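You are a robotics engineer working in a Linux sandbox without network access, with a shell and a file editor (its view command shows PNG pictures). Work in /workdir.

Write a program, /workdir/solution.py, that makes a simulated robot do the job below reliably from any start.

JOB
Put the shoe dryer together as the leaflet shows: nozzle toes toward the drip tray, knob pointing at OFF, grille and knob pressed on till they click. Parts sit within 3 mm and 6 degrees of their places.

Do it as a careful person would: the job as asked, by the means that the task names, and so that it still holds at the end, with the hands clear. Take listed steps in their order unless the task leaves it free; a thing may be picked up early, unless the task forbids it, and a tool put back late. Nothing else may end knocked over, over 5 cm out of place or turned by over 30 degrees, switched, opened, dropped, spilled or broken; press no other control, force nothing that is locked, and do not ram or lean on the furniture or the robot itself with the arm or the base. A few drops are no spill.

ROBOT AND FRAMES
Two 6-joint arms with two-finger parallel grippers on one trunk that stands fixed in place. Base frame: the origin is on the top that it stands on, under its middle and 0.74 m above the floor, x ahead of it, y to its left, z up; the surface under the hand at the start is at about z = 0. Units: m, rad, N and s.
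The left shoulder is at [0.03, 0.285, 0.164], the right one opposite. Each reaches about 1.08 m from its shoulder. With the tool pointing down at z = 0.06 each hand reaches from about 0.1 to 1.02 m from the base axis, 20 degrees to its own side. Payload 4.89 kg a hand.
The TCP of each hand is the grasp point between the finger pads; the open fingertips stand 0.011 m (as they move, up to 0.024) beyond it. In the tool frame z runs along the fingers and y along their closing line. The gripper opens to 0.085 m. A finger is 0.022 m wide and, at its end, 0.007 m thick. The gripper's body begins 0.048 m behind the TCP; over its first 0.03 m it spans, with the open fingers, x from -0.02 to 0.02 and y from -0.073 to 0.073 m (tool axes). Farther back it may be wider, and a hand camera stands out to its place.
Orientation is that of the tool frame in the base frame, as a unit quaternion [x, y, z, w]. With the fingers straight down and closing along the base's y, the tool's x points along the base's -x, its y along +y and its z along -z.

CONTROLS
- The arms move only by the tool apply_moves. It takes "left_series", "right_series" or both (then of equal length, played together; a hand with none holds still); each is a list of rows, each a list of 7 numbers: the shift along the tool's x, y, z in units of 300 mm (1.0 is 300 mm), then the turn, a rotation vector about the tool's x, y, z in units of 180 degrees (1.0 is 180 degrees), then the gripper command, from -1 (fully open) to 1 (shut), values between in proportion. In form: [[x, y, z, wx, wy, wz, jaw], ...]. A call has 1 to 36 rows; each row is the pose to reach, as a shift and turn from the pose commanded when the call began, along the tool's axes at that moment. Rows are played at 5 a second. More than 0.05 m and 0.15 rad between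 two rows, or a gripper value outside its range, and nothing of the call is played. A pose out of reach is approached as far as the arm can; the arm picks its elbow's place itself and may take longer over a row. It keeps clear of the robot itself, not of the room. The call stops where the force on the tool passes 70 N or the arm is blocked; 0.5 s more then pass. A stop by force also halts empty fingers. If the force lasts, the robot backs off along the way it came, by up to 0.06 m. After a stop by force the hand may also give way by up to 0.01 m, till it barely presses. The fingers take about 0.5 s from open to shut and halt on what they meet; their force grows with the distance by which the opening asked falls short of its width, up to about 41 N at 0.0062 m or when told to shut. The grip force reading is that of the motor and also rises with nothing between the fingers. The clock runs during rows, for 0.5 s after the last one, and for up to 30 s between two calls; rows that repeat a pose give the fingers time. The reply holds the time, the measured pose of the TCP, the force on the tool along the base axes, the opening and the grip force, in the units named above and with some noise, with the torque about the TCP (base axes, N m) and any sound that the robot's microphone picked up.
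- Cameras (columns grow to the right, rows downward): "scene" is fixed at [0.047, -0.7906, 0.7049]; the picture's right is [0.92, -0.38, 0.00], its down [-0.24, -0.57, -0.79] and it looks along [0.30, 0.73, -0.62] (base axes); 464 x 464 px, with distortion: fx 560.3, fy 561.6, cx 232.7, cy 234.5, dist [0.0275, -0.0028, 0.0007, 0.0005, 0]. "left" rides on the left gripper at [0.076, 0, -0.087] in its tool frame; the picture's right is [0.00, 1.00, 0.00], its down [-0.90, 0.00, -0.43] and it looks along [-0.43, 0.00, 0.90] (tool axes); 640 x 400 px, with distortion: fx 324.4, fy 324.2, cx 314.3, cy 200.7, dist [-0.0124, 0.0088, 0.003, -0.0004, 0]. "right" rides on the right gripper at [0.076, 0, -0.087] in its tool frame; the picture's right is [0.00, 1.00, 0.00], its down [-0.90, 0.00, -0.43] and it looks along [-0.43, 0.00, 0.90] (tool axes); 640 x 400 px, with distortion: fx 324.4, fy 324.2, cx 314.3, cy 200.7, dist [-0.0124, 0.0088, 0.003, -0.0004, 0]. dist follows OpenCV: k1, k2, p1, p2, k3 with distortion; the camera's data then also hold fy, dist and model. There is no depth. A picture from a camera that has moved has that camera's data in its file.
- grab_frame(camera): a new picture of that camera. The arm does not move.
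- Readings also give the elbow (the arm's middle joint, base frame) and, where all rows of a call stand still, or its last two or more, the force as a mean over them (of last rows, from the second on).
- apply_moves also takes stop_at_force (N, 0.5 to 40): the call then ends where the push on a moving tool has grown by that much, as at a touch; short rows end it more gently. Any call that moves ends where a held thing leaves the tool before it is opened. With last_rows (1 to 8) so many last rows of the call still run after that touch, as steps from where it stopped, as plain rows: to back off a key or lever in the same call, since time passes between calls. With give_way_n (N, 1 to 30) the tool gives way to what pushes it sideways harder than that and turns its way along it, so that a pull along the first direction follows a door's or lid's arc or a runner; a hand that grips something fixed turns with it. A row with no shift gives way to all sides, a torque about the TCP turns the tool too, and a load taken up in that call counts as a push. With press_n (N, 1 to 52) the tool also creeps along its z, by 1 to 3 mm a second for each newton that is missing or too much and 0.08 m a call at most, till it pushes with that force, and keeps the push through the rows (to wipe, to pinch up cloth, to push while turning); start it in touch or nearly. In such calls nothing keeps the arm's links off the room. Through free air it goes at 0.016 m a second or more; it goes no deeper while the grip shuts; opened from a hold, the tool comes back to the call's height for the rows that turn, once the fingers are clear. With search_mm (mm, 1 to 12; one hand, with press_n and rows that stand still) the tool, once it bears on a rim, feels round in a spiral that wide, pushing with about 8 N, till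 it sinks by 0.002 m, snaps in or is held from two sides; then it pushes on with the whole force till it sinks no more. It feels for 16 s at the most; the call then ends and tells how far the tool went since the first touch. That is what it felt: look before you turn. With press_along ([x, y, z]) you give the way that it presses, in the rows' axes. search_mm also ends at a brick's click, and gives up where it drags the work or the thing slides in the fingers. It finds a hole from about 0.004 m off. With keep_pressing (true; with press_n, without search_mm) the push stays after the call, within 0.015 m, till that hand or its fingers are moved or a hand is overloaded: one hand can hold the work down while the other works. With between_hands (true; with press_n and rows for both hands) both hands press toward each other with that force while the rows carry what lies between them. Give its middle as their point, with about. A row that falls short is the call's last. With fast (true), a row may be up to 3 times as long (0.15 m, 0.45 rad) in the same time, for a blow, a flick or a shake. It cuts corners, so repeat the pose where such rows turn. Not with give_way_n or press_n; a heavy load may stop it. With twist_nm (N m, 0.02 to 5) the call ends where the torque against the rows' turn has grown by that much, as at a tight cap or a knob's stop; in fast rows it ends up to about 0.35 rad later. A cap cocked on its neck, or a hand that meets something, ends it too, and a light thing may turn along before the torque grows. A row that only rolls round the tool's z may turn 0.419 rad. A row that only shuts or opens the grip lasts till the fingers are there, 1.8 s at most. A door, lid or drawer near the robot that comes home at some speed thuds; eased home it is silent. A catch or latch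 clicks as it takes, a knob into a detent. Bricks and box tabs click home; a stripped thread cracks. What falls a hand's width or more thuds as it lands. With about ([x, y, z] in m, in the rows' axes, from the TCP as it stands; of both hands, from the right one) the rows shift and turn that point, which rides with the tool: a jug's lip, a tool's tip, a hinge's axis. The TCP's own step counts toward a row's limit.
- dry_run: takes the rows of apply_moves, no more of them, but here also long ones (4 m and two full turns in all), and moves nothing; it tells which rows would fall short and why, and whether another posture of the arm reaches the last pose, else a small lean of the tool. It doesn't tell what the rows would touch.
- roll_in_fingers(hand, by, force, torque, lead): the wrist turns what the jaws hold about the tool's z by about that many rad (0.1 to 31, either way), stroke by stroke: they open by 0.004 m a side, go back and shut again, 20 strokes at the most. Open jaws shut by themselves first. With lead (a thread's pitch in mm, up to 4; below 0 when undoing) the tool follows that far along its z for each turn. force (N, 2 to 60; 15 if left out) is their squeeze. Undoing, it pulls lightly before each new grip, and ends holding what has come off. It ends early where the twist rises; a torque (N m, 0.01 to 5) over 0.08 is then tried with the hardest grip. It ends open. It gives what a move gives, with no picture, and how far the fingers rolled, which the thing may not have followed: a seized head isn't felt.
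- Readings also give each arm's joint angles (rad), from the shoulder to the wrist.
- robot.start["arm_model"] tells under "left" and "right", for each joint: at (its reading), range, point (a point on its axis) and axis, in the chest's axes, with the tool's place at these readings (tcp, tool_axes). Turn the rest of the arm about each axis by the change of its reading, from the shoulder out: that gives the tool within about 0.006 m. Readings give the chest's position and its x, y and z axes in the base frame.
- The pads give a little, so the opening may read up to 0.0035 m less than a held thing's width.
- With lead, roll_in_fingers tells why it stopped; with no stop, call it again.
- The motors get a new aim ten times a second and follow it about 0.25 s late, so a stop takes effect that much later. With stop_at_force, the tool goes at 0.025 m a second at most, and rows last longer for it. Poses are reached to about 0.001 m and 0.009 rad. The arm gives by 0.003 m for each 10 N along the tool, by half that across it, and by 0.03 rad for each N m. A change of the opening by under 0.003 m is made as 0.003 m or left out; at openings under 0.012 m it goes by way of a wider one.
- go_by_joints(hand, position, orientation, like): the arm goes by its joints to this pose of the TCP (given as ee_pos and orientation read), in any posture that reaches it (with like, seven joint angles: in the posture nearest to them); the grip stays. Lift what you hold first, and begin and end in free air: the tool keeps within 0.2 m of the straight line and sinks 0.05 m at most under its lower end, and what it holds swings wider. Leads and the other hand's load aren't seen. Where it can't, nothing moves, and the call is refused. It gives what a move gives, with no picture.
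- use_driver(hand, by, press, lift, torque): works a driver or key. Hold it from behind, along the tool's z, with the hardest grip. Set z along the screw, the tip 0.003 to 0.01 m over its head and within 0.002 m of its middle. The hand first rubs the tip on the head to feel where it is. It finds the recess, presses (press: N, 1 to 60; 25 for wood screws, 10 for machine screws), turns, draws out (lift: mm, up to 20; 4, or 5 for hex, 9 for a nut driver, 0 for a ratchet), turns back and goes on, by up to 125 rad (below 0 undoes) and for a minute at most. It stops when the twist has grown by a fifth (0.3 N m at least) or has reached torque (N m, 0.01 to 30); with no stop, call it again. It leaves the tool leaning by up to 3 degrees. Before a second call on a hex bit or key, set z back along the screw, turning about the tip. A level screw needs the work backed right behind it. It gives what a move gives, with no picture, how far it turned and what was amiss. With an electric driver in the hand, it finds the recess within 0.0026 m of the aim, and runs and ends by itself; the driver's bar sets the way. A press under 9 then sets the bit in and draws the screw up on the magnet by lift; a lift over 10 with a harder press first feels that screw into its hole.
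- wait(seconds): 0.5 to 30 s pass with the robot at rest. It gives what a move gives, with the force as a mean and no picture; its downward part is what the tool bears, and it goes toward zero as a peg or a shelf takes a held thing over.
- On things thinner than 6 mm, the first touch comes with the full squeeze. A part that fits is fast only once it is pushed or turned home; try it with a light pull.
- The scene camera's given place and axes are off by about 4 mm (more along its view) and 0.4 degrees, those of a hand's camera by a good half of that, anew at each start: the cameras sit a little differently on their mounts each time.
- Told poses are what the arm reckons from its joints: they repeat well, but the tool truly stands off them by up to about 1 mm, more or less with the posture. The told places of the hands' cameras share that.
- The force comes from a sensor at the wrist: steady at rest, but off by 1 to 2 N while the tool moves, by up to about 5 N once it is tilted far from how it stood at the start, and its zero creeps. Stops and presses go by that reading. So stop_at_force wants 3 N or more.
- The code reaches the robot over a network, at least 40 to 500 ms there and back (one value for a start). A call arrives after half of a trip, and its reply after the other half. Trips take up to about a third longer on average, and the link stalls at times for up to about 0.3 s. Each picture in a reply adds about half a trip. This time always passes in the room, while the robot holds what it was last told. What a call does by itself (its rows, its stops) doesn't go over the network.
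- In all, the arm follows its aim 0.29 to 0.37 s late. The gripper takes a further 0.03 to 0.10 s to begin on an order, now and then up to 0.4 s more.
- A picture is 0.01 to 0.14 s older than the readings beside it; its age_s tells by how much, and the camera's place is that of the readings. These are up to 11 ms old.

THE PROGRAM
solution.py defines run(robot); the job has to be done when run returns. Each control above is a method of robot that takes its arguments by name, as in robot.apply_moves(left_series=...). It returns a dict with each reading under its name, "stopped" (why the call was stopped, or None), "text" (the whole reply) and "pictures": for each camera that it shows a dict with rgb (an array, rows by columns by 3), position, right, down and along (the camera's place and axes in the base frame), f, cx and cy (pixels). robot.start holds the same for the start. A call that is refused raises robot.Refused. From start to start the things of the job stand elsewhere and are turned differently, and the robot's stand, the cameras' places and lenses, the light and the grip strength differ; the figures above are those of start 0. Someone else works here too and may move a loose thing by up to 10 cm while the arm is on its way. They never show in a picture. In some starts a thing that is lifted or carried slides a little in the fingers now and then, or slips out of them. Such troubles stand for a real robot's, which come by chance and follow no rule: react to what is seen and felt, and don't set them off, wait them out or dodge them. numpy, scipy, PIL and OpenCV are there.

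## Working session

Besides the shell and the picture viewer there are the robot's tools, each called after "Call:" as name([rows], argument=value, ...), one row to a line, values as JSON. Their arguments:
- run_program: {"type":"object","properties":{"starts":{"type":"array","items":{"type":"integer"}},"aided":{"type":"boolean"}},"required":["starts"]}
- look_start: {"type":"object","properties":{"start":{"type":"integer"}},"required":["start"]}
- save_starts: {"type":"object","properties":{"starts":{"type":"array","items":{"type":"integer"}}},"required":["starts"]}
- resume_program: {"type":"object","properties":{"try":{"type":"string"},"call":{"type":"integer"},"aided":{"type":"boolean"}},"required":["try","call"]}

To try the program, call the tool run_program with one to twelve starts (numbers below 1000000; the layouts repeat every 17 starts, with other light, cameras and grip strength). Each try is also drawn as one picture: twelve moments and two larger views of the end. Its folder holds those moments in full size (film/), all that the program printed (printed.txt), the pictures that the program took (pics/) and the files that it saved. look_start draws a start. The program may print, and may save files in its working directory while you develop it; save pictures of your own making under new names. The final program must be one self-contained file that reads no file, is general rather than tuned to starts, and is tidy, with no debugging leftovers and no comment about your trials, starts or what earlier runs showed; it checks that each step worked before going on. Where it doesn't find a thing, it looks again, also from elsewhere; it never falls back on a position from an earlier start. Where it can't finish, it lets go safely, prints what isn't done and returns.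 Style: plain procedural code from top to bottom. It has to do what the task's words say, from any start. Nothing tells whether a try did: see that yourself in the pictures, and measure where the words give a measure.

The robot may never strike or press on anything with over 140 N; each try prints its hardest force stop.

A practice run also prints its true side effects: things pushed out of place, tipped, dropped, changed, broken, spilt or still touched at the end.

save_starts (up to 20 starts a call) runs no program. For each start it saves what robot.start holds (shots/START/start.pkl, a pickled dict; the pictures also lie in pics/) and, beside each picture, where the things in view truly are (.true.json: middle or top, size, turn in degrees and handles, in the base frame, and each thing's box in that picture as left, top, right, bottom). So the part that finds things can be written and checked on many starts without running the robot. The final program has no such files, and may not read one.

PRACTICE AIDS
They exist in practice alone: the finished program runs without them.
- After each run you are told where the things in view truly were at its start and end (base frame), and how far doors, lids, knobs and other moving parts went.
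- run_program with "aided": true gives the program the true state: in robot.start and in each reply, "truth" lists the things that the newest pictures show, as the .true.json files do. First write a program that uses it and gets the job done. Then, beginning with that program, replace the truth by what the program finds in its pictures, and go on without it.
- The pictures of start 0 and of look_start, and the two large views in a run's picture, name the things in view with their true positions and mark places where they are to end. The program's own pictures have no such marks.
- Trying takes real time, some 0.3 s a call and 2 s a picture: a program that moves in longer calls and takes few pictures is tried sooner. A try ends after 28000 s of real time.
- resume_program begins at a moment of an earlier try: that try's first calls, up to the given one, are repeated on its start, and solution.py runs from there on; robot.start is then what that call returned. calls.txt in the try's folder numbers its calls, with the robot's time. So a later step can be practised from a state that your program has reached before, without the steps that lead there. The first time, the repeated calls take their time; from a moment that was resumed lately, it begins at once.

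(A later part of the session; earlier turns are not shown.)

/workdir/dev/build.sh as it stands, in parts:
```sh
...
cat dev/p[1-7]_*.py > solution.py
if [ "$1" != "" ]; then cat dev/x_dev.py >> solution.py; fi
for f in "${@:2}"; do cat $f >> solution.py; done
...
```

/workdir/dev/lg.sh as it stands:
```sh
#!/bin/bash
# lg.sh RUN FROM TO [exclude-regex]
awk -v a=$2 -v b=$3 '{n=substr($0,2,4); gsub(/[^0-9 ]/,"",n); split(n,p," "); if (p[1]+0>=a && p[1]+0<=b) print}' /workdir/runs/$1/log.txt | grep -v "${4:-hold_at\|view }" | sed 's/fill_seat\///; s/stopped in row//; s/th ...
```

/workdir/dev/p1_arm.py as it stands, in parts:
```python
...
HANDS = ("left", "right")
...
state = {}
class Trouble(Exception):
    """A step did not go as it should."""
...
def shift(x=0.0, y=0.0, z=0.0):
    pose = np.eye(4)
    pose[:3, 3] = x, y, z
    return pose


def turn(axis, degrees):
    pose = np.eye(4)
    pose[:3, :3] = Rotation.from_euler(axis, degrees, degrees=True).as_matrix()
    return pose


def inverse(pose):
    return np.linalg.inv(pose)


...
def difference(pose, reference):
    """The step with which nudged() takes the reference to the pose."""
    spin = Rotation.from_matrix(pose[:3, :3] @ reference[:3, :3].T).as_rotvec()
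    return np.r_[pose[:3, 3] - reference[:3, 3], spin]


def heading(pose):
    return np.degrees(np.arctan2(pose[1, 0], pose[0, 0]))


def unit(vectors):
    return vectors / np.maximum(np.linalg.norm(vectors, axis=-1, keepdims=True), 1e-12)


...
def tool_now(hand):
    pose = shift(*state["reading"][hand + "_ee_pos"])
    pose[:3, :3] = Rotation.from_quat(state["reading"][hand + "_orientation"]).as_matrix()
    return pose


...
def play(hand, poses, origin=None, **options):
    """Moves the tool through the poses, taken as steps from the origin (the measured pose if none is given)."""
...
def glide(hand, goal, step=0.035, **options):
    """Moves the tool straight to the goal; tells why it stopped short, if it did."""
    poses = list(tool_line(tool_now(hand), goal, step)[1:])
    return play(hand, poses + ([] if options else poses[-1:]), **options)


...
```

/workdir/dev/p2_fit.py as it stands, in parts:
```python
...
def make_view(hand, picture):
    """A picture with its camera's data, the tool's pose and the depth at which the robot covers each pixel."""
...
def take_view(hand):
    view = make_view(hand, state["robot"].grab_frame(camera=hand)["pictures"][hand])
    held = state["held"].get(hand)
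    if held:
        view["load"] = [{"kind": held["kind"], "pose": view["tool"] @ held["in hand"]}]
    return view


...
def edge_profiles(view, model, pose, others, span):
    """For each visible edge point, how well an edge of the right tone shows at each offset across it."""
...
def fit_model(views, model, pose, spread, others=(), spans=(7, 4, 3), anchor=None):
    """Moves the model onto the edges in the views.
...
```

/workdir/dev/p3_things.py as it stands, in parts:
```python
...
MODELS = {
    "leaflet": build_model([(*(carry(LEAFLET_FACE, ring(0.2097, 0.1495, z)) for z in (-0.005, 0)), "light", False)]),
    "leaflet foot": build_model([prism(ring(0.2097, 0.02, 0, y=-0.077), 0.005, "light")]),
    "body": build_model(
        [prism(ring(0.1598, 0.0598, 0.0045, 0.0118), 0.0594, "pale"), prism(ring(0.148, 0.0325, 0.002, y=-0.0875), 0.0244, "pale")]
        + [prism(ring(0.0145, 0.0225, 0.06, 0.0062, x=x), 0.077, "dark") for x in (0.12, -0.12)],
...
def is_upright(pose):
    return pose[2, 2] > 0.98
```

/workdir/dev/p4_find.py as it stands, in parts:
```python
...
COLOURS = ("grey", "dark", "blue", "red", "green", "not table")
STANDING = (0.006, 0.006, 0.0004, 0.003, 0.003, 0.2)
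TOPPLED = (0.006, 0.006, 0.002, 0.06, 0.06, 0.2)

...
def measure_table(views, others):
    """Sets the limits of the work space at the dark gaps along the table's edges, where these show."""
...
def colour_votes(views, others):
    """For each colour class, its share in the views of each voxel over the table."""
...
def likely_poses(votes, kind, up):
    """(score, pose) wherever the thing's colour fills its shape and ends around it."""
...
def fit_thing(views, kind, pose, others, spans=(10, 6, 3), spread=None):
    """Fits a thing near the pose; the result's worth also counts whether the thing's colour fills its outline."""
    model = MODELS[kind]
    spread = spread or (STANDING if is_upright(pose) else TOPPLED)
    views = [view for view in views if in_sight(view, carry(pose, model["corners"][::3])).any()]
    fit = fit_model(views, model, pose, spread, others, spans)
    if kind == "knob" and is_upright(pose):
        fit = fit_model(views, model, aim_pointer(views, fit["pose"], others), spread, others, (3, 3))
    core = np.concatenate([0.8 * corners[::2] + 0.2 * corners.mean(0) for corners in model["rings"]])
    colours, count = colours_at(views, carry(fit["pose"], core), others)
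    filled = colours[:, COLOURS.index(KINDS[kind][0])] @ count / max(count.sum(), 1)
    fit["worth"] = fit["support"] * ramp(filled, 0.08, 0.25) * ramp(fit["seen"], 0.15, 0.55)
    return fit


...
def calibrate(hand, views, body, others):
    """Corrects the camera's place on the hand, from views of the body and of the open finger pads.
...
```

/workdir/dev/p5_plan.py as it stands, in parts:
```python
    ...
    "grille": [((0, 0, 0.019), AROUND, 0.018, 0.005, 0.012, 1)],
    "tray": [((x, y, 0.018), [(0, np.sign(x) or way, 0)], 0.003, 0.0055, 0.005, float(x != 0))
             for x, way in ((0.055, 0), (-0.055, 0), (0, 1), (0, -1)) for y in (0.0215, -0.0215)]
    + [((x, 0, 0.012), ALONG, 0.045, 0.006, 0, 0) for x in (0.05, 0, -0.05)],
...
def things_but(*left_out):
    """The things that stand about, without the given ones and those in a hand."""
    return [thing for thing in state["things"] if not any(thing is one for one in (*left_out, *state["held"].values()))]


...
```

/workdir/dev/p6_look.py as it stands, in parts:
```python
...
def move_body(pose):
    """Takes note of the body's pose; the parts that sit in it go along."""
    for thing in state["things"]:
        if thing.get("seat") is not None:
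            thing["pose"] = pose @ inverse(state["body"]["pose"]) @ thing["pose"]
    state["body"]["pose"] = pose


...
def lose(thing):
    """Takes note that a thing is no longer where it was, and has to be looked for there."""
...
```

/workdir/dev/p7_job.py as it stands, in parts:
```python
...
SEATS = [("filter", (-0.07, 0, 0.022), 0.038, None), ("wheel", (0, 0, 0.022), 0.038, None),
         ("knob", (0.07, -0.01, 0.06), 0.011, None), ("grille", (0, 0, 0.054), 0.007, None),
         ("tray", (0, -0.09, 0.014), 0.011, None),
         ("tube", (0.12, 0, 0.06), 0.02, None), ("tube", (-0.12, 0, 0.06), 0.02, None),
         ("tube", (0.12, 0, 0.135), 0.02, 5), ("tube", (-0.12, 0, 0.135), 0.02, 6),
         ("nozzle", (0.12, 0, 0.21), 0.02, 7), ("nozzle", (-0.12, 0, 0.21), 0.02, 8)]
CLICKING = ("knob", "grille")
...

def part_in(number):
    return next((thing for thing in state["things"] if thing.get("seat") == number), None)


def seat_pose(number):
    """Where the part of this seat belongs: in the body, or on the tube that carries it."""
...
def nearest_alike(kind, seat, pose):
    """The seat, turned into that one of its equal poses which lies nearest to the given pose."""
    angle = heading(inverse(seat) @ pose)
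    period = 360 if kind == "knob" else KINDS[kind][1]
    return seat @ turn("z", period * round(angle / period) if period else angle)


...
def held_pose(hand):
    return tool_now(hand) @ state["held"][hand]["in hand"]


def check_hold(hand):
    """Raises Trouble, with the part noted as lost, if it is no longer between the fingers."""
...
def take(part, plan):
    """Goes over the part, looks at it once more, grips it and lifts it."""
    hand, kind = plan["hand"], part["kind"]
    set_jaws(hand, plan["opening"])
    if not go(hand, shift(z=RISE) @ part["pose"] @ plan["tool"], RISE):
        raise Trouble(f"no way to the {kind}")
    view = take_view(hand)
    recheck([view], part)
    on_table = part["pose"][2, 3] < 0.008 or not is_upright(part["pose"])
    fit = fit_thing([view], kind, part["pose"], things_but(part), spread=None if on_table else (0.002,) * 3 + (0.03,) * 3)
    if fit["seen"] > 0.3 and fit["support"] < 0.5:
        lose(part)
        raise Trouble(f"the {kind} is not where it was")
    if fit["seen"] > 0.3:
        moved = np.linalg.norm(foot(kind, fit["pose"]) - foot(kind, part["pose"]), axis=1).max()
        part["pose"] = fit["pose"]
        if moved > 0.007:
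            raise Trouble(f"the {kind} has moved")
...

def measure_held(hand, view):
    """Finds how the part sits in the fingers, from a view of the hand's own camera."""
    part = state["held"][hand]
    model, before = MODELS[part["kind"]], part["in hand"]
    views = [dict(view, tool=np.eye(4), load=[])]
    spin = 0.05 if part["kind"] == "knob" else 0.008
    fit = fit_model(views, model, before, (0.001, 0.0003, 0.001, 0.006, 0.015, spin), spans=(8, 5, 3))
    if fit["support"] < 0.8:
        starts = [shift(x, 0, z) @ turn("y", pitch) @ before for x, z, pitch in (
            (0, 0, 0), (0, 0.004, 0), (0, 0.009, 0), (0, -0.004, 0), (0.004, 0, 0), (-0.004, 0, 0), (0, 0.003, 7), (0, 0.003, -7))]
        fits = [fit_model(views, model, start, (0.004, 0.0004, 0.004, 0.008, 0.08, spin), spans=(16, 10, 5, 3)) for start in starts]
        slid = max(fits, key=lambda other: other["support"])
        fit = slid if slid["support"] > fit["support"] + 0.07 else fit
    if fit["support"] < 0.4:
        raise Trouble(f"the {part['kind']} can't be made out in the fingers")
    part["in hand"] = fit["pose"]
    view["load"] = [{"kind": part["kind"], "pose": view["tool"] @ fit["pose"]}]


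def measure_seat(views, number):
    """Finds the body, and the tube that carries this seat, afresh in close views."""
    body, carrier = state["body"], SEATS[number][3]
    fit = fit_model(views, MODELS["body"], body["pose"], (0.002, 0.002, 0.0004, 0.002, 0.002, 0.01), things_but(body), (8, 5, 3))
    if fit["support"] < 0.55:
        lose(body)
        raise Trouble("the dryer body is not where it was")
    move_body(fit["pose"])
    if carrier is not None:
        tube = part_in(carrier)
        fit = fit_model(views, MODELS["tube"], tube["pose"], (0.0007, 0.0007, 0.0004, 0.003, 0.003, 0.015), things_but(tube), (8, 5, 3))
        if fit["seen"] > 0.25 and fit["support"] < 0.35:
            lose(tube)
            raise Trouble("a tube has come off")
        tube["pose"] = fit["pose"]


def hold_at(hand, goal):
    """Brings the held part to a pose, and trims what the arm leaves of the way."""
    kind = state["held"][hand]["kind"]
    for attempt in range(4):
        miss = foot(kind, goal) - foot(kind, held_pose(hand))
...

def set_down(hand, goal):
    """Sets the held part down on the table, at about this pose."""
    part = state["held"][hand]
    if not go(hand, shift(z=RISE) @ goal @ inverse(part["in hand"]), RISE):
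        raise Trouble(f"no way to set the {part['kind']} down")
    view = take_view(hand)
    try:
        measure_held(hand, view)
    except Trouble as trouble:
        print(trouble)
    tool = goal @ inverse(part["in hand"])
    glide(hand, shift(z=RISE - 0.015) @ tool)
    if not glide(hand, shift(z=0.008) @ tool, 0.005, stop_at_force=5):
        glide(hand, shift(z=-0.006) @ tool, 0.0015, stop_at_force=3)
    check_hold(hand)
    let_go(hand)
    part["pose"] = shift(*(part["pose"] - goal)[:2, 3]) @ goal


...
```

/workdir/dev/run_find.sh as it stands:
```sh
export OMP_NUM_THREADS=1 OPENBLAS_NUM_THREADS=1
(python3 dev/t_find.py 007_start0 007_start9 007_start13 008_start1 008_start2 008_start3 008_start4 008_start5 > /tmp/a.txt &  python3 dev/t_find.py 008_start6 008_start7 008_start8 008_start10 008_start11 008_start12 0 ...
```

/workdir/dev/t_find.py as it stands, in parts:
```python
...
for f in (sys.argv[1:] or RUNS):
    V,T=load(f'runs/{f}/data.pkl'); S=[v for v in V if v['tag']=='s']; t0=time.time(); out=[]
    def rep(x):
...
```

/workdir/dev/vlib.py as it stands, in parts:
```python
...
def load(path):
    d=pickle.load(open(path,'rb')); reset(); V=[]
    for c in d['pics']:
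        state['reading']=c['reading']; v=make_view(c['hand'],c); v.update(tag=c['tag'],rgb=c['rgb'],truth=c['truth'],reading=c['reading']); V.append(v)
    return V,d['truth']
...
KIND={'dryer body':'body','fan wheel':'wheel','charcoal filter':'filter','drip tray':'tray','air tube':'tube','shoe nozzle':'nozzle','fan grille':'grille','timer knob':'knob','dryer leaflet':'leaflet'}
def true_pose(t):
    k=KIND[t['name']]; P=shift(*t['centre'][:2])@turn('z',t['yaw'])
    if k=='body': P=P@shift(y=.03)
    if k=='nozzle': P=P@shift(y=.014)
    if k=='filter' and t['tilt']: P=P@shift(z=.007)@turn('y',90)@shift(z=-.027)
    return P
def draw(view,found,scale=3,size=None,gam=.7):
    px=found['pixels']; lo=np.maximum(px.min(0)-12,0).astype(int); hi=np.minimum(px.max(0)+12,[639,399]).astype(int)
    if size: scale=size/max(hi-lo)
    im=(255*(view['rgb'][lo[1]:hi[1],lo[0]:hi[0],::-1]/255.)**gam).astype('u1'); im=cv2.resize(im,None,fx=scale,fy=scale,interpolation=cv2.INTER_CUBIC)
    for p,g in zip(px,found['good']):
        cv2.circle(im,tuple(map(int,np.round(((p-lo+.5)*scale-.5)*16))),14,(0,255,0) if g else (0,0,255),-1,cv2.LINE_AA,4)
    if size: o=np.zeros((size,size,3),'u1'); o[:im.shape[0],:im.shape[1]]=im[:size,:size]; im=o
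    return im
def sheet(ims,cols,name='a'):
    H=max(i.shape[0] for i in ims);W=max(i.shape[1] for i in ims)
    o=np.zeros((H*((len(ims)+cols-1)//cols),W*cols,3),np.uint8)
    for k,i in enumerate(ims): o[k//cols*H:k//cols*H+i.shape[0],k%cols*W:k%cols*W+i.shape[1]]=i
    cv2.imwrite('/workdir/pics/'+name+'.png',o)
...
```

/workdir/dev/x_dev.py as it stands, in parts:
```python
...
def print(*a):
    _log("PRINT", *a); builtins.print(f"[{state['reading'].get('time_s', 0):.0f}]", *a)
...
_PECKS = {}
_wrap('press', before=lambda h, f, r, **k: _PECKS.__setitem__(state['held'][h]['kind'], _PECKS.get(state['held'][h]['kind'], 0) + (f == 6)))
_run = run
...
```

```bash
cd /workdir; dev/lg.sh 012_start5 218 219 "xxxx"; grep "search_mm" runs/012_start5/log.txt | cut -c1-260 | head -7; dev/lg.sh 012_start5 364 406 "follow\|set_jaws\|hold_at"
```

```text
[218 369.8] r insert/press 4 {'press_n': 10,'search_mm': 4} [321.7,-17.2,89.4] F [-0.9,-0.65,7.61] T [-0.01,0.07,0.0] w 0.0307 STOP 4 it sank and bears again,or is held f
[218 369.8] time_s: 369.8 left_ee_pos: [0.5928,0.2859,0.4377] left_orientation: [0.0,0.976,0.002,0.22] left_ft_force: [-0.7,-1.0,0.1] left_mean force: [-0.45,-1.01,-0.04]
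[219 369.8] view 54 right insert/sight age 0.023
[219 369.8] held [0.02,0.0,0.07] [0.01,0.54,0.66] sup 0.91 seen 0.61 [320.9,-17.9,63.4] yaw -90.9 tilt 1.1 TRUE [323.0,-17.0,61.0] yaw -92.0 tilt 0
[219 369.8] body [-0.11,-0.16,-0.15] [0.02,-0.04,0.04] seat [-0.1,-0.19,-0.18] [0.02,-0.04,0.04] sup 0.96 seen 0.29 [322.4,-17.0,59.3] yaw -90.0 tilt 0.3 TRUE [333.0,53.0
[110  200.2]      l fill_seat/insert/press 4 {'press_n': 10, 'search_mm': 4} [333.1, 122.9, 87.0] F [1.05, 0.13, 3.09] T [-0.04, -0.12, 0.01] w 0.0141 STOP stopped in row 4 (left hand): it sank and bears again, or is held from two sides; the comm 
[218  369.8]      r fill_seat/insert/press 4 {'press_n': 10, 'search_mm': 4} [321.7, -17.2, 89.4] F [-0.9, -0.65, 7.61] T [-0.01, 0.07, 0.0] w 0.0307 STOP stopped in row 4 (right hand): it sank and bears again, or is held from two sides; the com 
[252  413.9]      r fill_seat/insert/press 4 {'press_n': 10, 'search_mm': 4} [322.1, -17.6, 89.4] F [-1.09, -0.39, 6.49] T [0.04, 0.05, -0.01] w 0.0307 STOP stopped in row 4 (right hand): it sank and bears again, or is held from two sides; the com 
[331  524.6]      r fill_seat/insert/press 4 {'press_n': 10, 'search_mm': 4} [321.9, -17.7, 88.3] F [-1.73, -2.16, 6.68] T [-0.02, 0.03, -0.04] w 0.0312 STOP stopped in row 4 (right hand): it sank and bears again, or is held from two sides; the com HEARD snap
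[429  690.8]      r fill_seat/insert/press 4 {'press_n': 10, 'search_mm': 4} [223.1, 106.2, 50.0] F [0.77, -0.28, 7.93] T [-0.03, 0.06, 0.02] w 0.0029 STOP stopped in row 4 (right hand): it sank and bears again, or is held from two sides; the com 
[463  747.2]      r fill_seat/insert/press 4 {'press_n': 10, 'search_mm': 4} [221.7, 102.0, 49.6] F [-0.91, 0.47, 7.62] T [0.12, 0.12, -0.16] w 0.0032  
[536  863.8]      r fill_seat/insert/press 4 {'press_n': 10, 'search_mm': 4} [223.2, 100.2, 49.5] F [1.72, -0.63, 7.44] T [-0.04, 0.16, 0.01] w 0.0029 STOP stopped in row 4 (right hand): it sank and bears again, or is held from two sides; the com 
[367 593.0] view 85 right take age 0.043
[368 594.8] r take/glide 2 [275.1,337.3,142.1] F [0.0,0.0,0.3] T [0.0,-0.01,0.01] w 0.0272 
[369 599.9] r take/glide 21 {'saf': 6} [273.9,338.0,41.8] F [0.5,0.4,0.2] T [-0.06,0.06,0.0] w 0.0272 
[370 601.4] r take/glide 3 {'saf': 6} [275.0,337.8,36.8] F [0.2,-0.3,0.4] T [0.03,0.01,0.01] w 0.0272 
[372 604.7] r take/glide 4 {'saf': 12} [274.9,337.5,48.8] F [0.4,0.2,-0.5] T [-0.06,0.03,-0.01] w 0.0029 
[373 606.8] r take/glide 6 [274.8,337.0,156.6] F [0.4,-0.7,-0.3] T [0.07,0.05,-0.03] w 0.0029 
[375 614.9] view 86 right insert/sight age 0.041
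[375 614.9] held [-0.04,1.17,-4.58] [-0.02,0.72,0.22] sup 0.79 seen 0.26 [240.7,53.4,124.5] yaw -90.7 tilt 1.0 TRUE [242.0,54.0,119.0] yaw 89.0 tilt 1
[375 614.9] body [-0.49,-1.04,0.4] [0.1,0.01,-0.15] seat [-0.49,-0.82,0.41] [0.1,0.01,-0.15] sup 0.85 seen 0.27 [242.9,52.0,13.1] yaw -90.1 tilt 0.1 TRUE [333.0,53.0,0.0]
[380 622.0] view 87 right insert/sight age 0.037
[380 622.0] held [-0.0,-0.02,-0.15] [-0.01,-0.59,0.01] sup 1.00 seen 0.26 [242.5,52.1,31.7] yaw -90.1 tilt 0.3 TRUE [243.0,53.0,28.0] yaw 90.0 tilt 0
[380 622.0] body [-0.02,0.27,-0.06] [-0.0,-0.0,0.21] seat [-0.02,-0.05,-0.07] [-0.0,-0.0,0.21] sup 0.90 seen 0.10 [242.9,52.0,13.1] yaw -89.9 tilt 0.1 TRUE [333.0,53.0,0.
[385 630.0] r insert/glide 9 {'saf': 3.5} [222.8,107.2,50.5] F [0.4,0.0,1.5] T [0.2,0.06,-0.01] w 0.0029 STOP 8 
[386 631.8] r insert/press 4 {'press_n': 6} [222.6,106.7,50.2] F [0.21,0.08,3.92] T [0.32,0.0,-0.01] w 0.0029 
[387 631.8] view 88 right insert/sight age 0.052
[387 631.8] held [-0.0,0.18,-0.44] [-0.02,-0.01,0.04] sup 1.00 seen 0.26 [243.2,52.4,18.1] yaw -89.8 tilt 0.3 TRUE [244.0,53.0,14.0] yaw 90.0 tilt 0
[387 631.8] body [0.12,0.04,0.06] [0.01,0.01,-0.14] seat [0.12,0.26,0.07] [0.01,0.01,-0.14] sup 1.00 seen 0.07 [243.0,52.2,13.2] yaw -90.1 tilt 0.1 TRUE [333.0,53.0,0.0] 
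[388 633.9] r insert/glide 4 {'saf': 10} [222.7,106.3,57.2] F [0.0,-0.2,-0.2] T [0.05,0.0,-0.01] w 0.0029 
[389 633.9] view 89 right insert/sight age 0.054
[389 633.9] held [-0.0,0.01,0.01] [0.0,-0.04,0.03] sup 1.00 seen 0.26 [243.3,51.9,25.2] yaw -89.8 tilt 0.1 TRUE [244.0,53.0,20.0] yaw 90.0 tilt 0
[389 633.9] body [0.04,-0.28,0.12] [0.01,0.01,0.02] seat [0.04,-0.32,0.14] [0.01,0.01,0.02] sup 0.82 seen 0.09 [243.1,51.9,13.3] yaw -90.0 tilt 0.1 TRUE [333.0,53.0,0.0] 
[394 641.7] r insert/glide 9 {'saf': 3.5} [222.7,106.8,50.8] F [0.3,-0.1,1.3] T [0.17,0.03,0.0] w 0.0029 STOP 7 
[395 643.4] r insert/press 4 {'press_n': 6} [222.7,107.2,50.4] F [0.1,-0.78,3.65] T [0.34,0.05,0.01] w 0.0029 
[396 643.4] view 90 right insert/sight age 0.033
[396 643.4] held [-0.0,-0.05,0.03] [0.0,-0.3,-0.22] sup 1.00 seen 0.26 [243.2,52.8,18.3] yaw -89.7 tilt 0.6 TRUE [244.0,53.0,14.0] yaw 90.0 tilt 0
[396 643.4] body [-0.28,0.08,0.09] [0.01,0.01,-0.01] seat [-0.28,0.1,0.11] [0.01,0.01,-0.01] sup 1.00 seen 0.07 [242.8,52.0,13.4] yaw -90.0 tilt 0.1 TRUE [333.0,53.0,0.0]
[397 645.4] r insert/glide 3 {'saf': 10} [223.1,106.6,57.5] F [0.0,0.5,-0.7] T [-0.04,0.02,-0.01] w 0.0029 
[398 645.4] view 91 right insert/sight age 0.025
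[398 645.4] held [-0.01,-0.22,0.58] [0.03,-0.23,-0.04] sup 1.00 seen 0.26 [243.7,51.9,25.3] yaw -89.9 tilt 0.4 TRUE [244.0,52.0,20.0] yaw 90.0 tilt 1
[398 645.4] body [0.16,0.03,0.08] [0.01,0.01,0.02] seat [0.17,0.0,0.09] [0.01,0.01,0.02] sup 0.86 seen 0.09 [243.0,52.0,13.5] yaw -90.0 tilt 0.1 TRUE [333.0,53.0,0.0] yaw
[403 652.9] r insert/glide 9 {'saf': 3.5} [222.7,106.6,55.4] F [0.2,0.1,0.4] T [-0.02,0.03,0.0] w 0.0029 STOP 6 
[404 654.6] r insert/press 4 {'press_n': 6} [222.9,107.1,51.9] F [0.05,1.02,2.15] T [0.2,0.05,0.01] w 0.0029 
[405 654.6] view 92 right insert/sight age 0.048
[405 654.6] held [0.01,0.12,-0.77] [-0.04,0.39,-0.01] sup 1.00 seen 0.26 [243.3,52.2,20.7] yaw -89.9 tilt 0.4 TRUE [244.0,52.0,14.0] yaw 90.0 tilt 1
[405 654.6] body [0.48,0.47,0.16] [0.01,0.01,-0.01] seat [0.49,0.49,0.18] [0.01,0.01,-0.01] sup 1.00 seen 0.07 [243.5,52.5,13.7] yaw -90.0 tilt 0.1 TRUE [333.0,53.0,0.0] 
[406 656.5] r insert/glide 3 {'saf': 10} [222.5,106.6,58.7] F [0.1,-0.1,-0.8] T [0.05,0.03,-0.02] w 0.0029 
```

```bash
cd /workdir; cat >> dev/vlib.py <<'EOF'
import copy
def recs(run): return pickle.load(open(f'/workdir/runs/{run}/rec.pkl','rb'))
def rview(c):
    """restores state and gives the view of a record"""
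    state.clear(); state.update(copy.deepcopy(c['state'])); state['reading']=c['reading']
    rgb=cv2.imdecode(np.frombuffer(c['png'],'u1'),1)[...,::-1]; v=make_view(c['hand'],dict(c,rgb=rgb)); v.update(rgb=rgb,tag=c['tag'],truth=c['truth'])
    held=state['held'].get(c['hand'])
    if held: v['load']=[{'kind':held['kind'],'pose':v['tool']@held['in hand']}]
    return v
def overlay(view,kind,pose,size=400,others=()):
    f=edge_profiles(view,MODELS[kind],pose,others,3)
    if f is None: return np.zeros((size,size,3),'u1')
    f['good']=((np.abs(f['offsets'])<1.3)&(f['merit']>.25)).any(1); return draw(view,f,size=size)
EOF
cat > dev/t2.py <<'EOF'
exec(open('/workdir/dev/vlib.py').read())
R=recs('012_start5'); ims=[]; last=None
for i,c in enumerate(R):
    h=c['state']['held'].get(c['hand'])
    if h and last is None and len(ims)<8:
        v=rview(c); v['load']=[]; p=state['held'][c['hand']]; ims.append(overlay(v,p['kind'],v['tool']@p['in hand'],420)); print(i,p['kind'],p['in hand'][:3,3].round(4))
    last=h
sheet(ims,4)
EOF
python3 dev/t2.py
```

```text
20 filter [0.0002 0.     0.0657]
35 wheel [ 0.0004 -0.      0.0417]
42 knob [ 0.0006 -0.      0.0282]
66 knob [-0.      0.      0.0283]
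81 grille [-0.0005  0.      0.0389]
86 tray [ 0.0547 -0.0215  0.037 ]
110 tray [ 0.0553 -0.0215  0.0372]
134 tray [ 0.0549 -0.0215  0.0383]
```

View /workdir/pics/a.png

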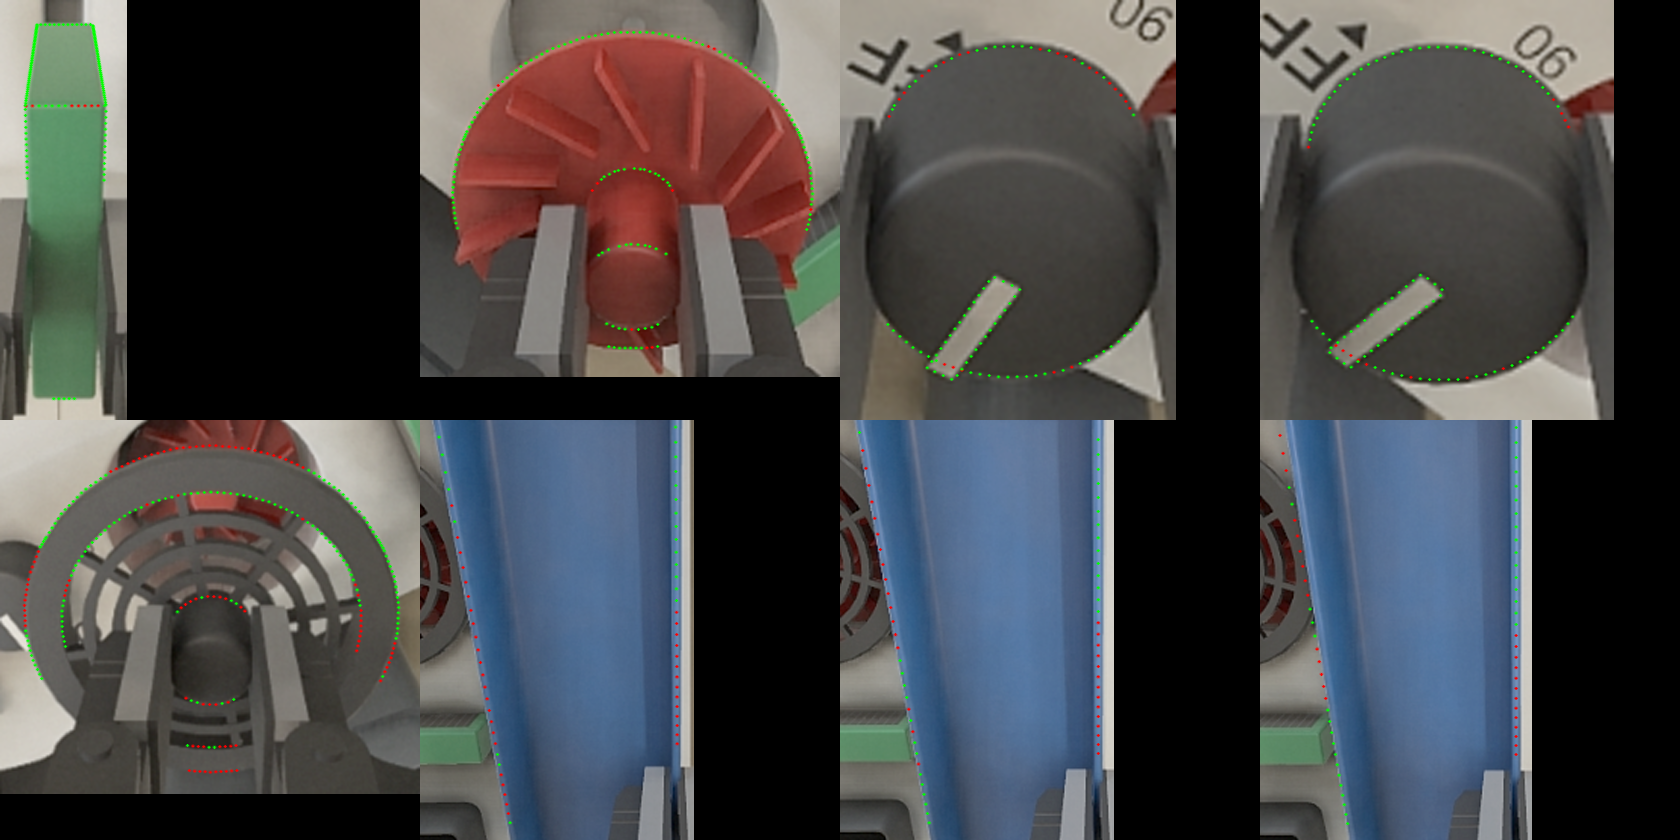

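```bash
cd /workdir; dev/lg.sh 012_start5 1001 1019 "xxx" | head -32; grep -h "search_mm" -A1 runs/012_start5/log.txt | grep -o "STOP.*" | sort | uniq -c; grep -n "218\|^110\|^463" runs/012_start5/calls.txt | head -5 | cut -c1-400
```

```text
[1001 1591.5] view 227 right insert/sight age 0.028
[1001 1591.5] held [-0.14,-0.07,-0.87] [-0.05,0.58,-0.16] sup 0.85 seen 0.25 [242.9,51.9,20.9] yaw 91.5 tilt 3.5 TRUE [244.0,48.0,18.0] yaw -89.0 tilt 1
[1001 1591.5] body [-0.37,-0.56,0.02] [0.0,0.01,-0.08] seat [-0.37,-0.44,0.03] [0.0,0.01,-0.08] sup 1.00 seen 0.07 [242.5,48.2,12.3] yaw -89.0 tilt 0.9 TRUE [333.0,50.0,0
[1001 1591.5] ! fill_seat the tray does not go in
[1001 1591.5] PRINT the tray does not go in
[1001 1591.5] RECOVER
[1002 1596.8] r recover/rise_clear/glide 11 {'saf': 12} [221.0,98.7,153.8] F [1.4,-0.8,0.1] T [0.1,0.22,0.03] w 0.0029 
[1003 1601.1] r set_down/go/follow 17 [379.4,-428.1,151.1] F [0.8,0.2,0.5] T [-0.03,0.11,-0.04] w 0.0029 
[1004 1601.1] view 228 right recover/put_away/set_down age 0.032
[1004 1601.1] held [-0.07,-0.25,-0.36] [-0.04,1.29,-0.24] sup 1.00 seen 0.26 [330.5,-449.2,120.7] yaw 0.4 tilt 0.9 TRUE [327.0,-450.0,112.0] yaw -180.0 tilt 3
[1005 1602.8] r put_away/set_down/glide 2 [378.3,-428.6,136.2] F [0.3,-0.7,0.3] T [0.1,0.04,0.0] w 0.0029 
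[1006 1607.7] r put_away/set_down/glide 20 {'saf': 5} [379.6,-427.6,39.5] F [0.3,-0.7,0.5] T [0.09,0.06,0.0] w 0.0029 
[1007 1609.4] r put_away/set_down/glide 10 {'saf': 3} [379.6,-427.6,37.6] F [1.0,-0.4,1.6] T [0.06,0.13,-0.03] w 0.0029 STOP 5 
[1008 1610.9] r set_down/let_go/set_jaws 2 [379.6,-427.6,37.5] F [0.84,-0.18,1.23] T [0.03,0.14,-0.04] w 0.0147 
[1009 1613.6] r put_away/set_down/let_go 9 [379.3,-427.5,157.0] F [1.3,0.0,0.5] T [-0.03,0.2,-0.04] w 0.0147 
[1009 1613.6] SEAT 4 tray
[1009 1613.6] take tray [331.1,-448.0,0.0] yaw 0.0 tilt 0.0 right tilt 0 width 0.003 open 0.027 score 0.0350 goal [242.5,48.2,12.3] yaw 91.0 tilt 0.9
[1010 1615.2] r take/set_jaws 2 [379.3,-427.6,156.9] F [1.11,-0.09,0.58] T [-0.02,0.17,-0.04] w 0.0269 
[1011 1616.7] r take/go/follow 3 [386.0,-426.4,157.3] F [0.6,0.0,0.9] T [-0.01,0.08,0.0] w 0.0269 
[1012 1616.7] view 229 right take age 0.036
[1013 1618.5] r take/glide 2 [383.1,-427.6,142.5] F [0.9,0.1,1.5] T [-0.04,0.13,-0.01] w 0.0269 
[1014 1623.6] r take/glide 21 {'saf': 6} [383.7,-427.2,40.4] F [1.2,-0.2,1.4] T [0.0,0.18,0.01] w 0.0269 
[1015 1624.9] r take/glide 2 {'saf': 6} [383.6,-428.1,37.1] F [1.1,-0.1,1.2] T [0.0,0.17,0.0] w 0.0269 
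[1016 1626.4] r take/set_jaws 2 [382.7,-427.6,37.3] F [1.02,0.17,1.33] T [-0.03,0.16,0.0] w 0.0 
[1016 1626.4] LOSE tray [327.9,-448.8,-0.6] yaw -0.2 tilt 0.2 sup 1.00 seen 0.57 1.0
[1016 1626.4] ! take the tray is not in the fingers
[1016 1626.4] ! fill_seat the tray is not in the fingers
[1016 1626.4] PRINT the tray is not in the fingers
[1016 1626.4] LEAVE
[1017 1631.3] r leave/rise_clear/glide 11 {'saf': 12} [382.7,-427.8,137.2] F [0.7,0.4,0.6] T [-0.06,0.1,-0.02] w 0.0 
[1018 1634.4] r leave/park/follow 11 [609.3,-394.5,437.3] F [0.4,-0.1,1.0] T [0.0,0.11,-0.07] w 0.0 
[1019 1635.7] l leave/park/follow 2 [594.1,286.0,437.3] F [-1.0,-2.0,0.1] T [0.23,-0.2,0.11] w 0.0304 
      1 STOP stopped in row 4 (left hand): it sank and bears again, or is held from two sides; the comm 
     13 STOP stopped in row 4 (right hand): it sank and bears again, or is held from two sides; the com 
      1 STOP stopped in row 4 (right hand): it sank and bears again, or is held from two sides; the com HEARD snap
110:110 200.2 s apply_moves
218:218 369.8 s apply_moves
463:463 747.2 s apply_moves
766:766 1218.8 s apply_moves
```

```bash
cd /workdir; python3 - <<'EOF'
import re
def sub(f,a,b,n=1):
    s=open(f).read(); assert s.count(a)>=1,(f,a); open(f,'w').write(s.replace(a,b) if n==0 else s.replace(a,b,n))
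def cut(f,a,b,new):
    s=open(f).read(); i=s.index(a); j=s.index(b,i); open(f,'w').write(s[:i]+new+s[j:])
f='dev/p4_find.py'
sub(f,"STANDING = (0.006, 0.006, 0.0004, 0.003, 0.003, 0.2)\nTOPPLED = (0.006, 0.006, 0.002, 0.06, 0.06, 0.2)","STANDING = (0.006, 0.006, 1e-6, 1e-6, 1e-6, 0.2)\nTOPPLED = (0.006, 0.006, 0.0003, 0.01, 0.01, 0.2)")
sub(f,"(STANDING if is_upright(pose) else TOPPLED)",'(TOPPLED if kind == "nozzle" and not is_upright(pose) else STANDING)')
f='dev/p5_plan.py'
sub(f,"[(0, np.sign(x) or way, 0)]","[(0, way, 0)]")
sub(f,"((0.055, 0), (-0.055, 0), (0, 1), (0, -1))","((0.055, -1), (-0.055, 1), (0, 1), (0, -1))")
f='dev/p7_job.py'
cut(f,"PECKS =","\n\ndef part_in","")
cut(f,"def measure_held","def set_down",'''def measure_held(hand, view):
    """Finds how the part sits in the fingers, from a view of the hand's own camera.

    One view hardly tells the distance, so the depth of the grip is kept unless the part has plainly slid.
    """
    part = state["held"][hand]
    model, before = MODELS[part["kind"]], part["in hand"]
    views = [dict(view, tool=np.eye(4), load=[])]
    spin = 0.02 if part["kind"] == "knob" else 0.001
    fit = fit_model(views, model, before, (0.0001, 0.0001, 0.00004, 0.0005, 0.001, spin), spans=(7, 4, 3))
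    crept = abs(difference(fit["pose"], before)[0]) > 0.0013
    if crept or fit["support"] < 0.8:
        starts = [shift(x, 0, z) @ turn("y", pitch) @ before for x, z, pitch in (
            (0, 0, 0), (0, 0.004, 0), (0, 0.009, 0), (0, -0.004, 0), (0.004, 0, 0), (-0.004, 0, 0), (0, 0.003, 7), (0, 0.003, -7))]
        fits = [fit_model(views, model, start, (0.0002, 0.0001, 0.0006, 0.001, 0.01, spin), spans=(16, 10, 5, 3)) for start in starts]
        slid = max(fits, key=lambda other: other["support"] + 0.05 * (other is fits[0]))
        fit = slid if slid["support"] > fit["support"] + (-0.03 if crept else 0.1) else fit
    if fit["support"] < 0.4:
        raise Trouble(f"the {part['kind']} can't be made out in the fingers")
    part["in hand"] = fit["pose"]
    view["load"] = [{"kind": part["kind"], "pose": view["tool"] @ fit["pose"]}]


def measure_seat(views, number):
    """Finds the body, and the tube that carries this seat, afresh in close views."""
    body, carrier = state["body"], SEATS[number][3]
    fit = fit_model(views, MODELS["body"], body["pose"], (0.0002, 0.0002, 1e-6, 1e-6, 1e-6, 0.0005), things_but(body), (8, 5, 3))
    if fit["support"] < 0.7:
        fit = fit_model(views, MODELS["body"], body["pose"], STANDING, things_but(body), (16, 10, 5, 3))
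    if fit["support"] < 0.55:
        lose(body)
        raise Trouble("the dryer body is not where it was")
    move_body(fit["pose"])
    if carrier is not None:
        tube = part_in(carrier)
        upright = nearest_alike("tube", body["pose"] @ shift(*SEATS[carrier][1]), tube["pose"])
        fit = fit_model(views, MODELS["tube"], upright, (0.0001, 0.0001, 1e-6, 1e-6, 1e-6, 0.002), things_but(tube), (8, 5, 3))
        if fit["seen"] > 0.25 and fit["support"] < 0.35:
            lose(tube)
            raise Trouble("a tube has come off")
        tube["pose"] = fit["pose"]


def sight(hand, number):
    """Looks at the held part and its seat; gives the seat's pose."""
    view = take_view(hand)
    measure_held(hand, view)
    measure_seat([view], number)
    return nearest_alike(SEATS[number][0], seat_pose(number), held_pose(hand))


def hold_at(hand, goal):
    """Brings the held part straight to a pose."""
    part = state["held"][hand]
    stopped = glide(hand, goal @ inverse(part["in hand"]), 0.012)
    check_hold(hand)
    if stopped:
        raise Trouble(f"the {part['kind']} met something: {stopped}")


def force_now(hand):
    return np.array(state["reading"].get(hand + "_mean force", state["reading"][hand + "_ft_force"]))


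def press(hand, force, rows, aside=(0, 0), **options):
    """Presses the held part straight down, shifting it aside by so much; tells whether it clicked."""
    tool = tool_now(hand)
    play(hand, [shift(*aside) @ tool] * rows, press_n=force, press_along=[float(x) for x in -tool[2, :3]], **options)
    check_hold(hand)
    return any(sound in str(state["reading"].get("heard")) for sound in ("snap", "click"))


def feel_in(hand, seat):
    """Lowers the held part into its seat, yielding to the side that the rim pushes it to; tells whether it is home."""
    kind = state["held"][hand]["kind"]
    hanging, push, slack = force_now(hand), np.zeros(3), 0.0035 if kind in CLICKING else 0.002

    def height():
        return held_pose(hand)[2, 3] - seat[2, 3]

    for searching in [False] * 5 + [True, False]:
        sideways = np.linalg.norm(push[:2]) > 1.0
        if push[2] < 3:
            glide(hand, shift(z=-height() - 0.002) @ tool_now(hand), 0.002, stop_at_force=3.5)
        elif not sideways and not searching:
            continue
        if searching:
            clicked = press(hand, 10, 4, search_mm=4)
        else:
            clicked = press(hand, 6, 4, 0.0008 * unit(push[:2]) * sideways)
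        push = force_now(hand) - hanging
        if clicked or height() < slack:
            return clicked or kind not in CLICKING or press(hand, 26, 10) or press(hand, 36, 8)
    return False


def insert(hand, number):
    """Lines the held part up over its seat by sight, and brings it home by feel."""
    kind, _, entry, _ = SEATS[number]
    seat = sight(hand, number)
    for _ in range(3):
        if np.linalg.norm(difference(seat, held_pose(hand))[3:5]) > 0.2:
            raise Trouble(f"the {kind} sits too crooked in the fingers")
        hold_at(hand, shift(z=entry + 0.013) @ seat)
        seat = sight(hand, number)
        for above in (0.008, 0.003):
            hold_at(hand, shift(z=entry + above) @ seat)
        if feel_in(hand, seat):
            return
        glide(hand, shift(z=seat[2, 3] + entry + 0.02 - held_pose(hand)[2, 3]) @ tool_now(hand), 0.003, stop_at_force=10)
        check_hold(hand)
        seat = sight(hand, number)
    raise Trouble(f"the {kind} does not go in")


''')
sub(f,"spread=None if on_table else (0.002,) * 3 + (0.03,) * 3","spread=None if on_table else (0.002, 0.002, 0.0002, 0.005, 0.005, 0.03)")
f='dev/x_dev.py'
sub(f,"before=lambda h, f, r, **k:","before=lambda h, f, r, *a, **k:")
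sub(f,"+ (f == 6)))","+ (f == 6) + 100 * (f == 10)))")
EOF
export OMP_NUM_THREADS=1 OPENBLAS_NUM_THREADS=1; bash dev/run_find.sh
```

```text
start0 bo 0.76 | le 0.82 3.8/-0.0 | cal 0.99 | cal 1.00 | [0.538 0.69  0.631] | tr 0.94 | no 0.94 | no 0.98 | wh 0.98 | fi 0.85 | gr 0.80 | tu 0.86 | tu 0.84 | tu 0.81 | tu 0.80 | (extra 0.37) | kn 0.96 [ 4.4  0.6  1.  11.4]
start9 bo 0.58 3.0/0.3 | le 0.68 | cal 0.99 | cal 0.99 | [0.638 0.688 0.531] | tr 0.92 | no 0.94 | no 0.95 | wh 0.97 | fi 0.85 | gr 0.89 | (extra 0.34) | tu 0.89 | tu 0.99 | tu 0.87 | tu 0.85 | (extra 0.39) | kn 0.97 [3.9 0.6 0.8 8.1]
start13 bo 0.75 2.7/-0.0 | le 0.61 | cal 0.99 | cal 0.99 | [0.638 0.69  0.531] | tr 0.88 2.0/0.1 | no 0.96 | no 0.99 | wh 0.98 | fi 0.70 | gr 0.92 | tu 0.95 | tu 0.90 | tu 0.92 | tu 0.82 | kn 0.97 [3.7 0.6 0.9 8.3]
start1 bo 0.73 | le 0.74 | cal 0.99 | cal 0.99 | [0.64  0.69  0.531] | tr 0.92 2.4/0.4 | no 0.98 | no 0.92 | wh 0.99 | fi 0.81 | gr 0.91 | (extra 0.32) | tu 0.90 | tu 0.94 | tu 0.94 | tu 0.86 | (extra 0.45) | kn 0.98 [3.7 0.6 0.8 9.4]
start2 bo 0.59 2.9/-0.1 | le 0.92 2.6/0.0 | cal 0.99 | cal 0.99 | [0.538 0.69  0.629] | tr 0.97 | no 0.98 | no 0.97 | wh 0.98 | fi 0.91 | gr 0.94 | tu 0.92 | tu 0.86 | tu 0.85 | tu 0.83 | (extra 0.44) | kn 0.98 [4.4 0.6 0.9 9.1]
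start3 bo 0.68 2.4/-0.2 | le 1.00 4.1/0.2 !!! | cal 0.99 | cal 1.00 | [0.538 0.69  0.631] | tr 0.95 | no 0.98 | no 0.91 | wh 0.94 | fi 0.84 | gr 0.85 | (extra 0.35) | tu 0.89 | tu 0.87 | tu 0.85 | tu 0.85 | (extra 0.36) | kn 0.98 | (extra 0.35) [ 4.3  0.6  0.9 12.5]
start4 bo 0.62 2.3/0.6 | le 0.81 | cal 0.99 | cal 0.99 | [0.54  0.69  0.629] | tr 0.92 | no 0.89 | no 0.91 | wh 0.95 | fi 0.78 | gr 0.88 | (extra 0.31) | tu 0.94 | tu 0.89 | tu 0.85 | tu 0.84 | (extra 0.42) | kn 1.00 [ 4.4  0.6  0.9 11.3]
start5 bo 0.61 | le 0.65 5.1/0.1 !!! | cal 0.99 | cal 0.99 | [0.638 0.69  0.529] | tr 0.93 | no 0.95 | no 0.98 | wh 0.96 | fi 0.73 | gr 0.90 | tu 0.88 | tu 0.86 | tu 0.86 | tu 0.85 | (extra 0.38) | kn 0.98 | (extra 0.35) [ 4.5  0.6  0.9 11.7]
start6 bo 0.78 2.5/-0.2 | le 1.00 | cal 1.00 | cal 0.99 | [0.538 0.69  0.631] | tr 0.87 | no 0.91 | no 0.98 | wh 0.96 | fi 0.77 | gr 0.82 | tu 0.93 | tu 0.86 | tu 0.82 | tu 0.81 | (extra 0.31) | kn 0.96 [ 4.4  0.6  1.  11. ]
start7 bo 0.67 3.4/0.0 | le 0.76 4.6/0.1 !!! | cal 0.99 | cal 0.99 | [0.538 0.69  0.631] | tr 0.90 | no 0.99 | no 0.94 | wh 0.93 | fi 0.75 | (extra 0.32) | gr 0.84 | (extra 0.36) | tu 0.85 | tu 0.85 | tu 0.77 | tu 0.70 | (extra 0.38) | kn 0.98 [ 4.   0.6  0.8 11.2]
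start8 bo 0.75 4.2/0.4 !!! | le 0.73 4.2/0.3 !!! | cal 0.99 | cal 0.99 | [0.59  0.69  0.581] | tr 0.91 3.6/0.6 | no 0.86 | no 0.85 | wh 0.95 | fi 0.70 | gr 0.87 | tu 0.93 | tu 0.91 | tu 0.87 | tu 0.79 | (extra 0.43) | kn 0.92 [4.  0.6 0.8 9.9]
start10 bo 0.63 3.4/-0.5 | le 0.56 3.8/0.4 | cal 0.99 | cal 0.99 | [0.538 0.69  0.631] | tr 0.97 | no 0.95 | no 0.98 | wh 0.97 | fi 0.85 | gr 0.80 | (extra 0.32) | tu 0.95 | tu 0.88 | tu 0.87 | tu 0.79 | (extra 0.41) | kn 0.98 [ 4.2  0.6  0.9 12.6]
start11 bo 0.72 | le 0.96 2.6/-0.3 | cal 0.93 | cal 0.98 | [0.538 0.69  0.629] | tr 0.86 | no 0.97 | no 0.87 | wh 0.96 | fi 0.37 24.9/23.5 LY !!! | gr 0.79 | tu 0.88 | tu 0.86 | tu 0.83 | tu 0.81 | (extra 0.44) | kn 0.98 | (extra 0.54) [ 4.2  0.6  0.9 12.1]
start12 bo 0.58 2.7/0.4 | le 0.55 4.1/0.3 !!! | cal 0.99 | cal 0.98 | [0.69  0.688 0.481] | tr 0.96 | no 0.96 | no 0.94 | wh 0.97 | fi 0.90 0.4/2.4 LY | (extra 0.40) | gr 0.91 | tu 0.93 | tu 0.95 | tu 0.97 | tu 0.83 | (extra 0.42) | kn 0.98 | (extra 0.47) [ 4.5  0.7  0.9 10.5]
start16 bo 0.74 2.1/-0.3 | le 0.96 2.6/-0.1 | cal 0.99 | cal 0.97 | [0.638 0.74  0.531] | tr 0.94 | no 0.96 | no 0.91 | wh 0.96 | fi 0.74 | gr 0.93 | (extra 0.38) | tu 0.96 | tu 0.96 | tu 0.98 | tu 0.88 | (extra 0.45) | kn 0.96 [ 4.6  0.6  0.8 10. ]
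```

```bash
cd /workdir; cat > dev/t2.py <<'EOF'
exec(open('/workdir/dev/vlib.py').read())
ims=[]
for f,kind in(('008_start11','filter'),('008_start8','tray')):
    V,T=load(f'runs/{f}/data.pkl'); B=true_pose([t for t in T if t['name']=='dryer body'][0]); known=[{'kind':KIND[t['name']],'pose':true_pose(t)} for t in T if t['name'] in KIND]
    for h in HANDS: B,s=calibrate(h,[v for v in V if v['hand']==h and v['tag'] in('s','body')],B,[k for k in known if k['kind']=='leaflet'])
    S=[v for v in V if v['tag'] in('s','body')]; p=[k for k in known if k['kind']==kind][0]; others=[k for k in known if k is not p]
    fit=fit_thing(S,kind,p['pose'],others); print(p['pose'][:2,3],difference(fit['pose'],p['pose']).round(4),fit['support'],fit['seen'],fit['worth'])
    if kind=='filter':
        measure_table(S,known); votes=colour_votes(S,[k for k in known if k['kind'] in('body','leaflet')])
        for s,P in sorted(likely_poses(votes,kind,(0,0,1)),key=lambda h:-h[0])[:6]: print(round(s,2),P[:2,3].round(3),round(heading(P)),heading(p['pose']))
    n=0
    for v in S:
        e=edge_profiles(v,MODELS[kind],p['pose'],others,3)
        if e and n<5: ims.append(overlay(v,kind,p['pose'],340,others)); n+=1
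    ims+=[np.zeros((340,340,3),'u1')]*(5-n)
sheet(ims,5)
EOF
python3 dev/t2.py
```

```text
[0.059 0.257] [ 0.0004  0.0001  0.      0.      0.     -0.0019] 0.6487804878048781 1.0 0.6487804878048781
0.44 [0.045 0.25 ] 30 -1.0
0.28 [0.05  0.275] 120 -1.0
0.27 [0.05 0.29] 60 -1.0
[0.266 0.36 ] [-0.0002  0.0036  0.     -0.      0.      0.0101] 0.9184952978056427 1.0 0.9184952978056427
```

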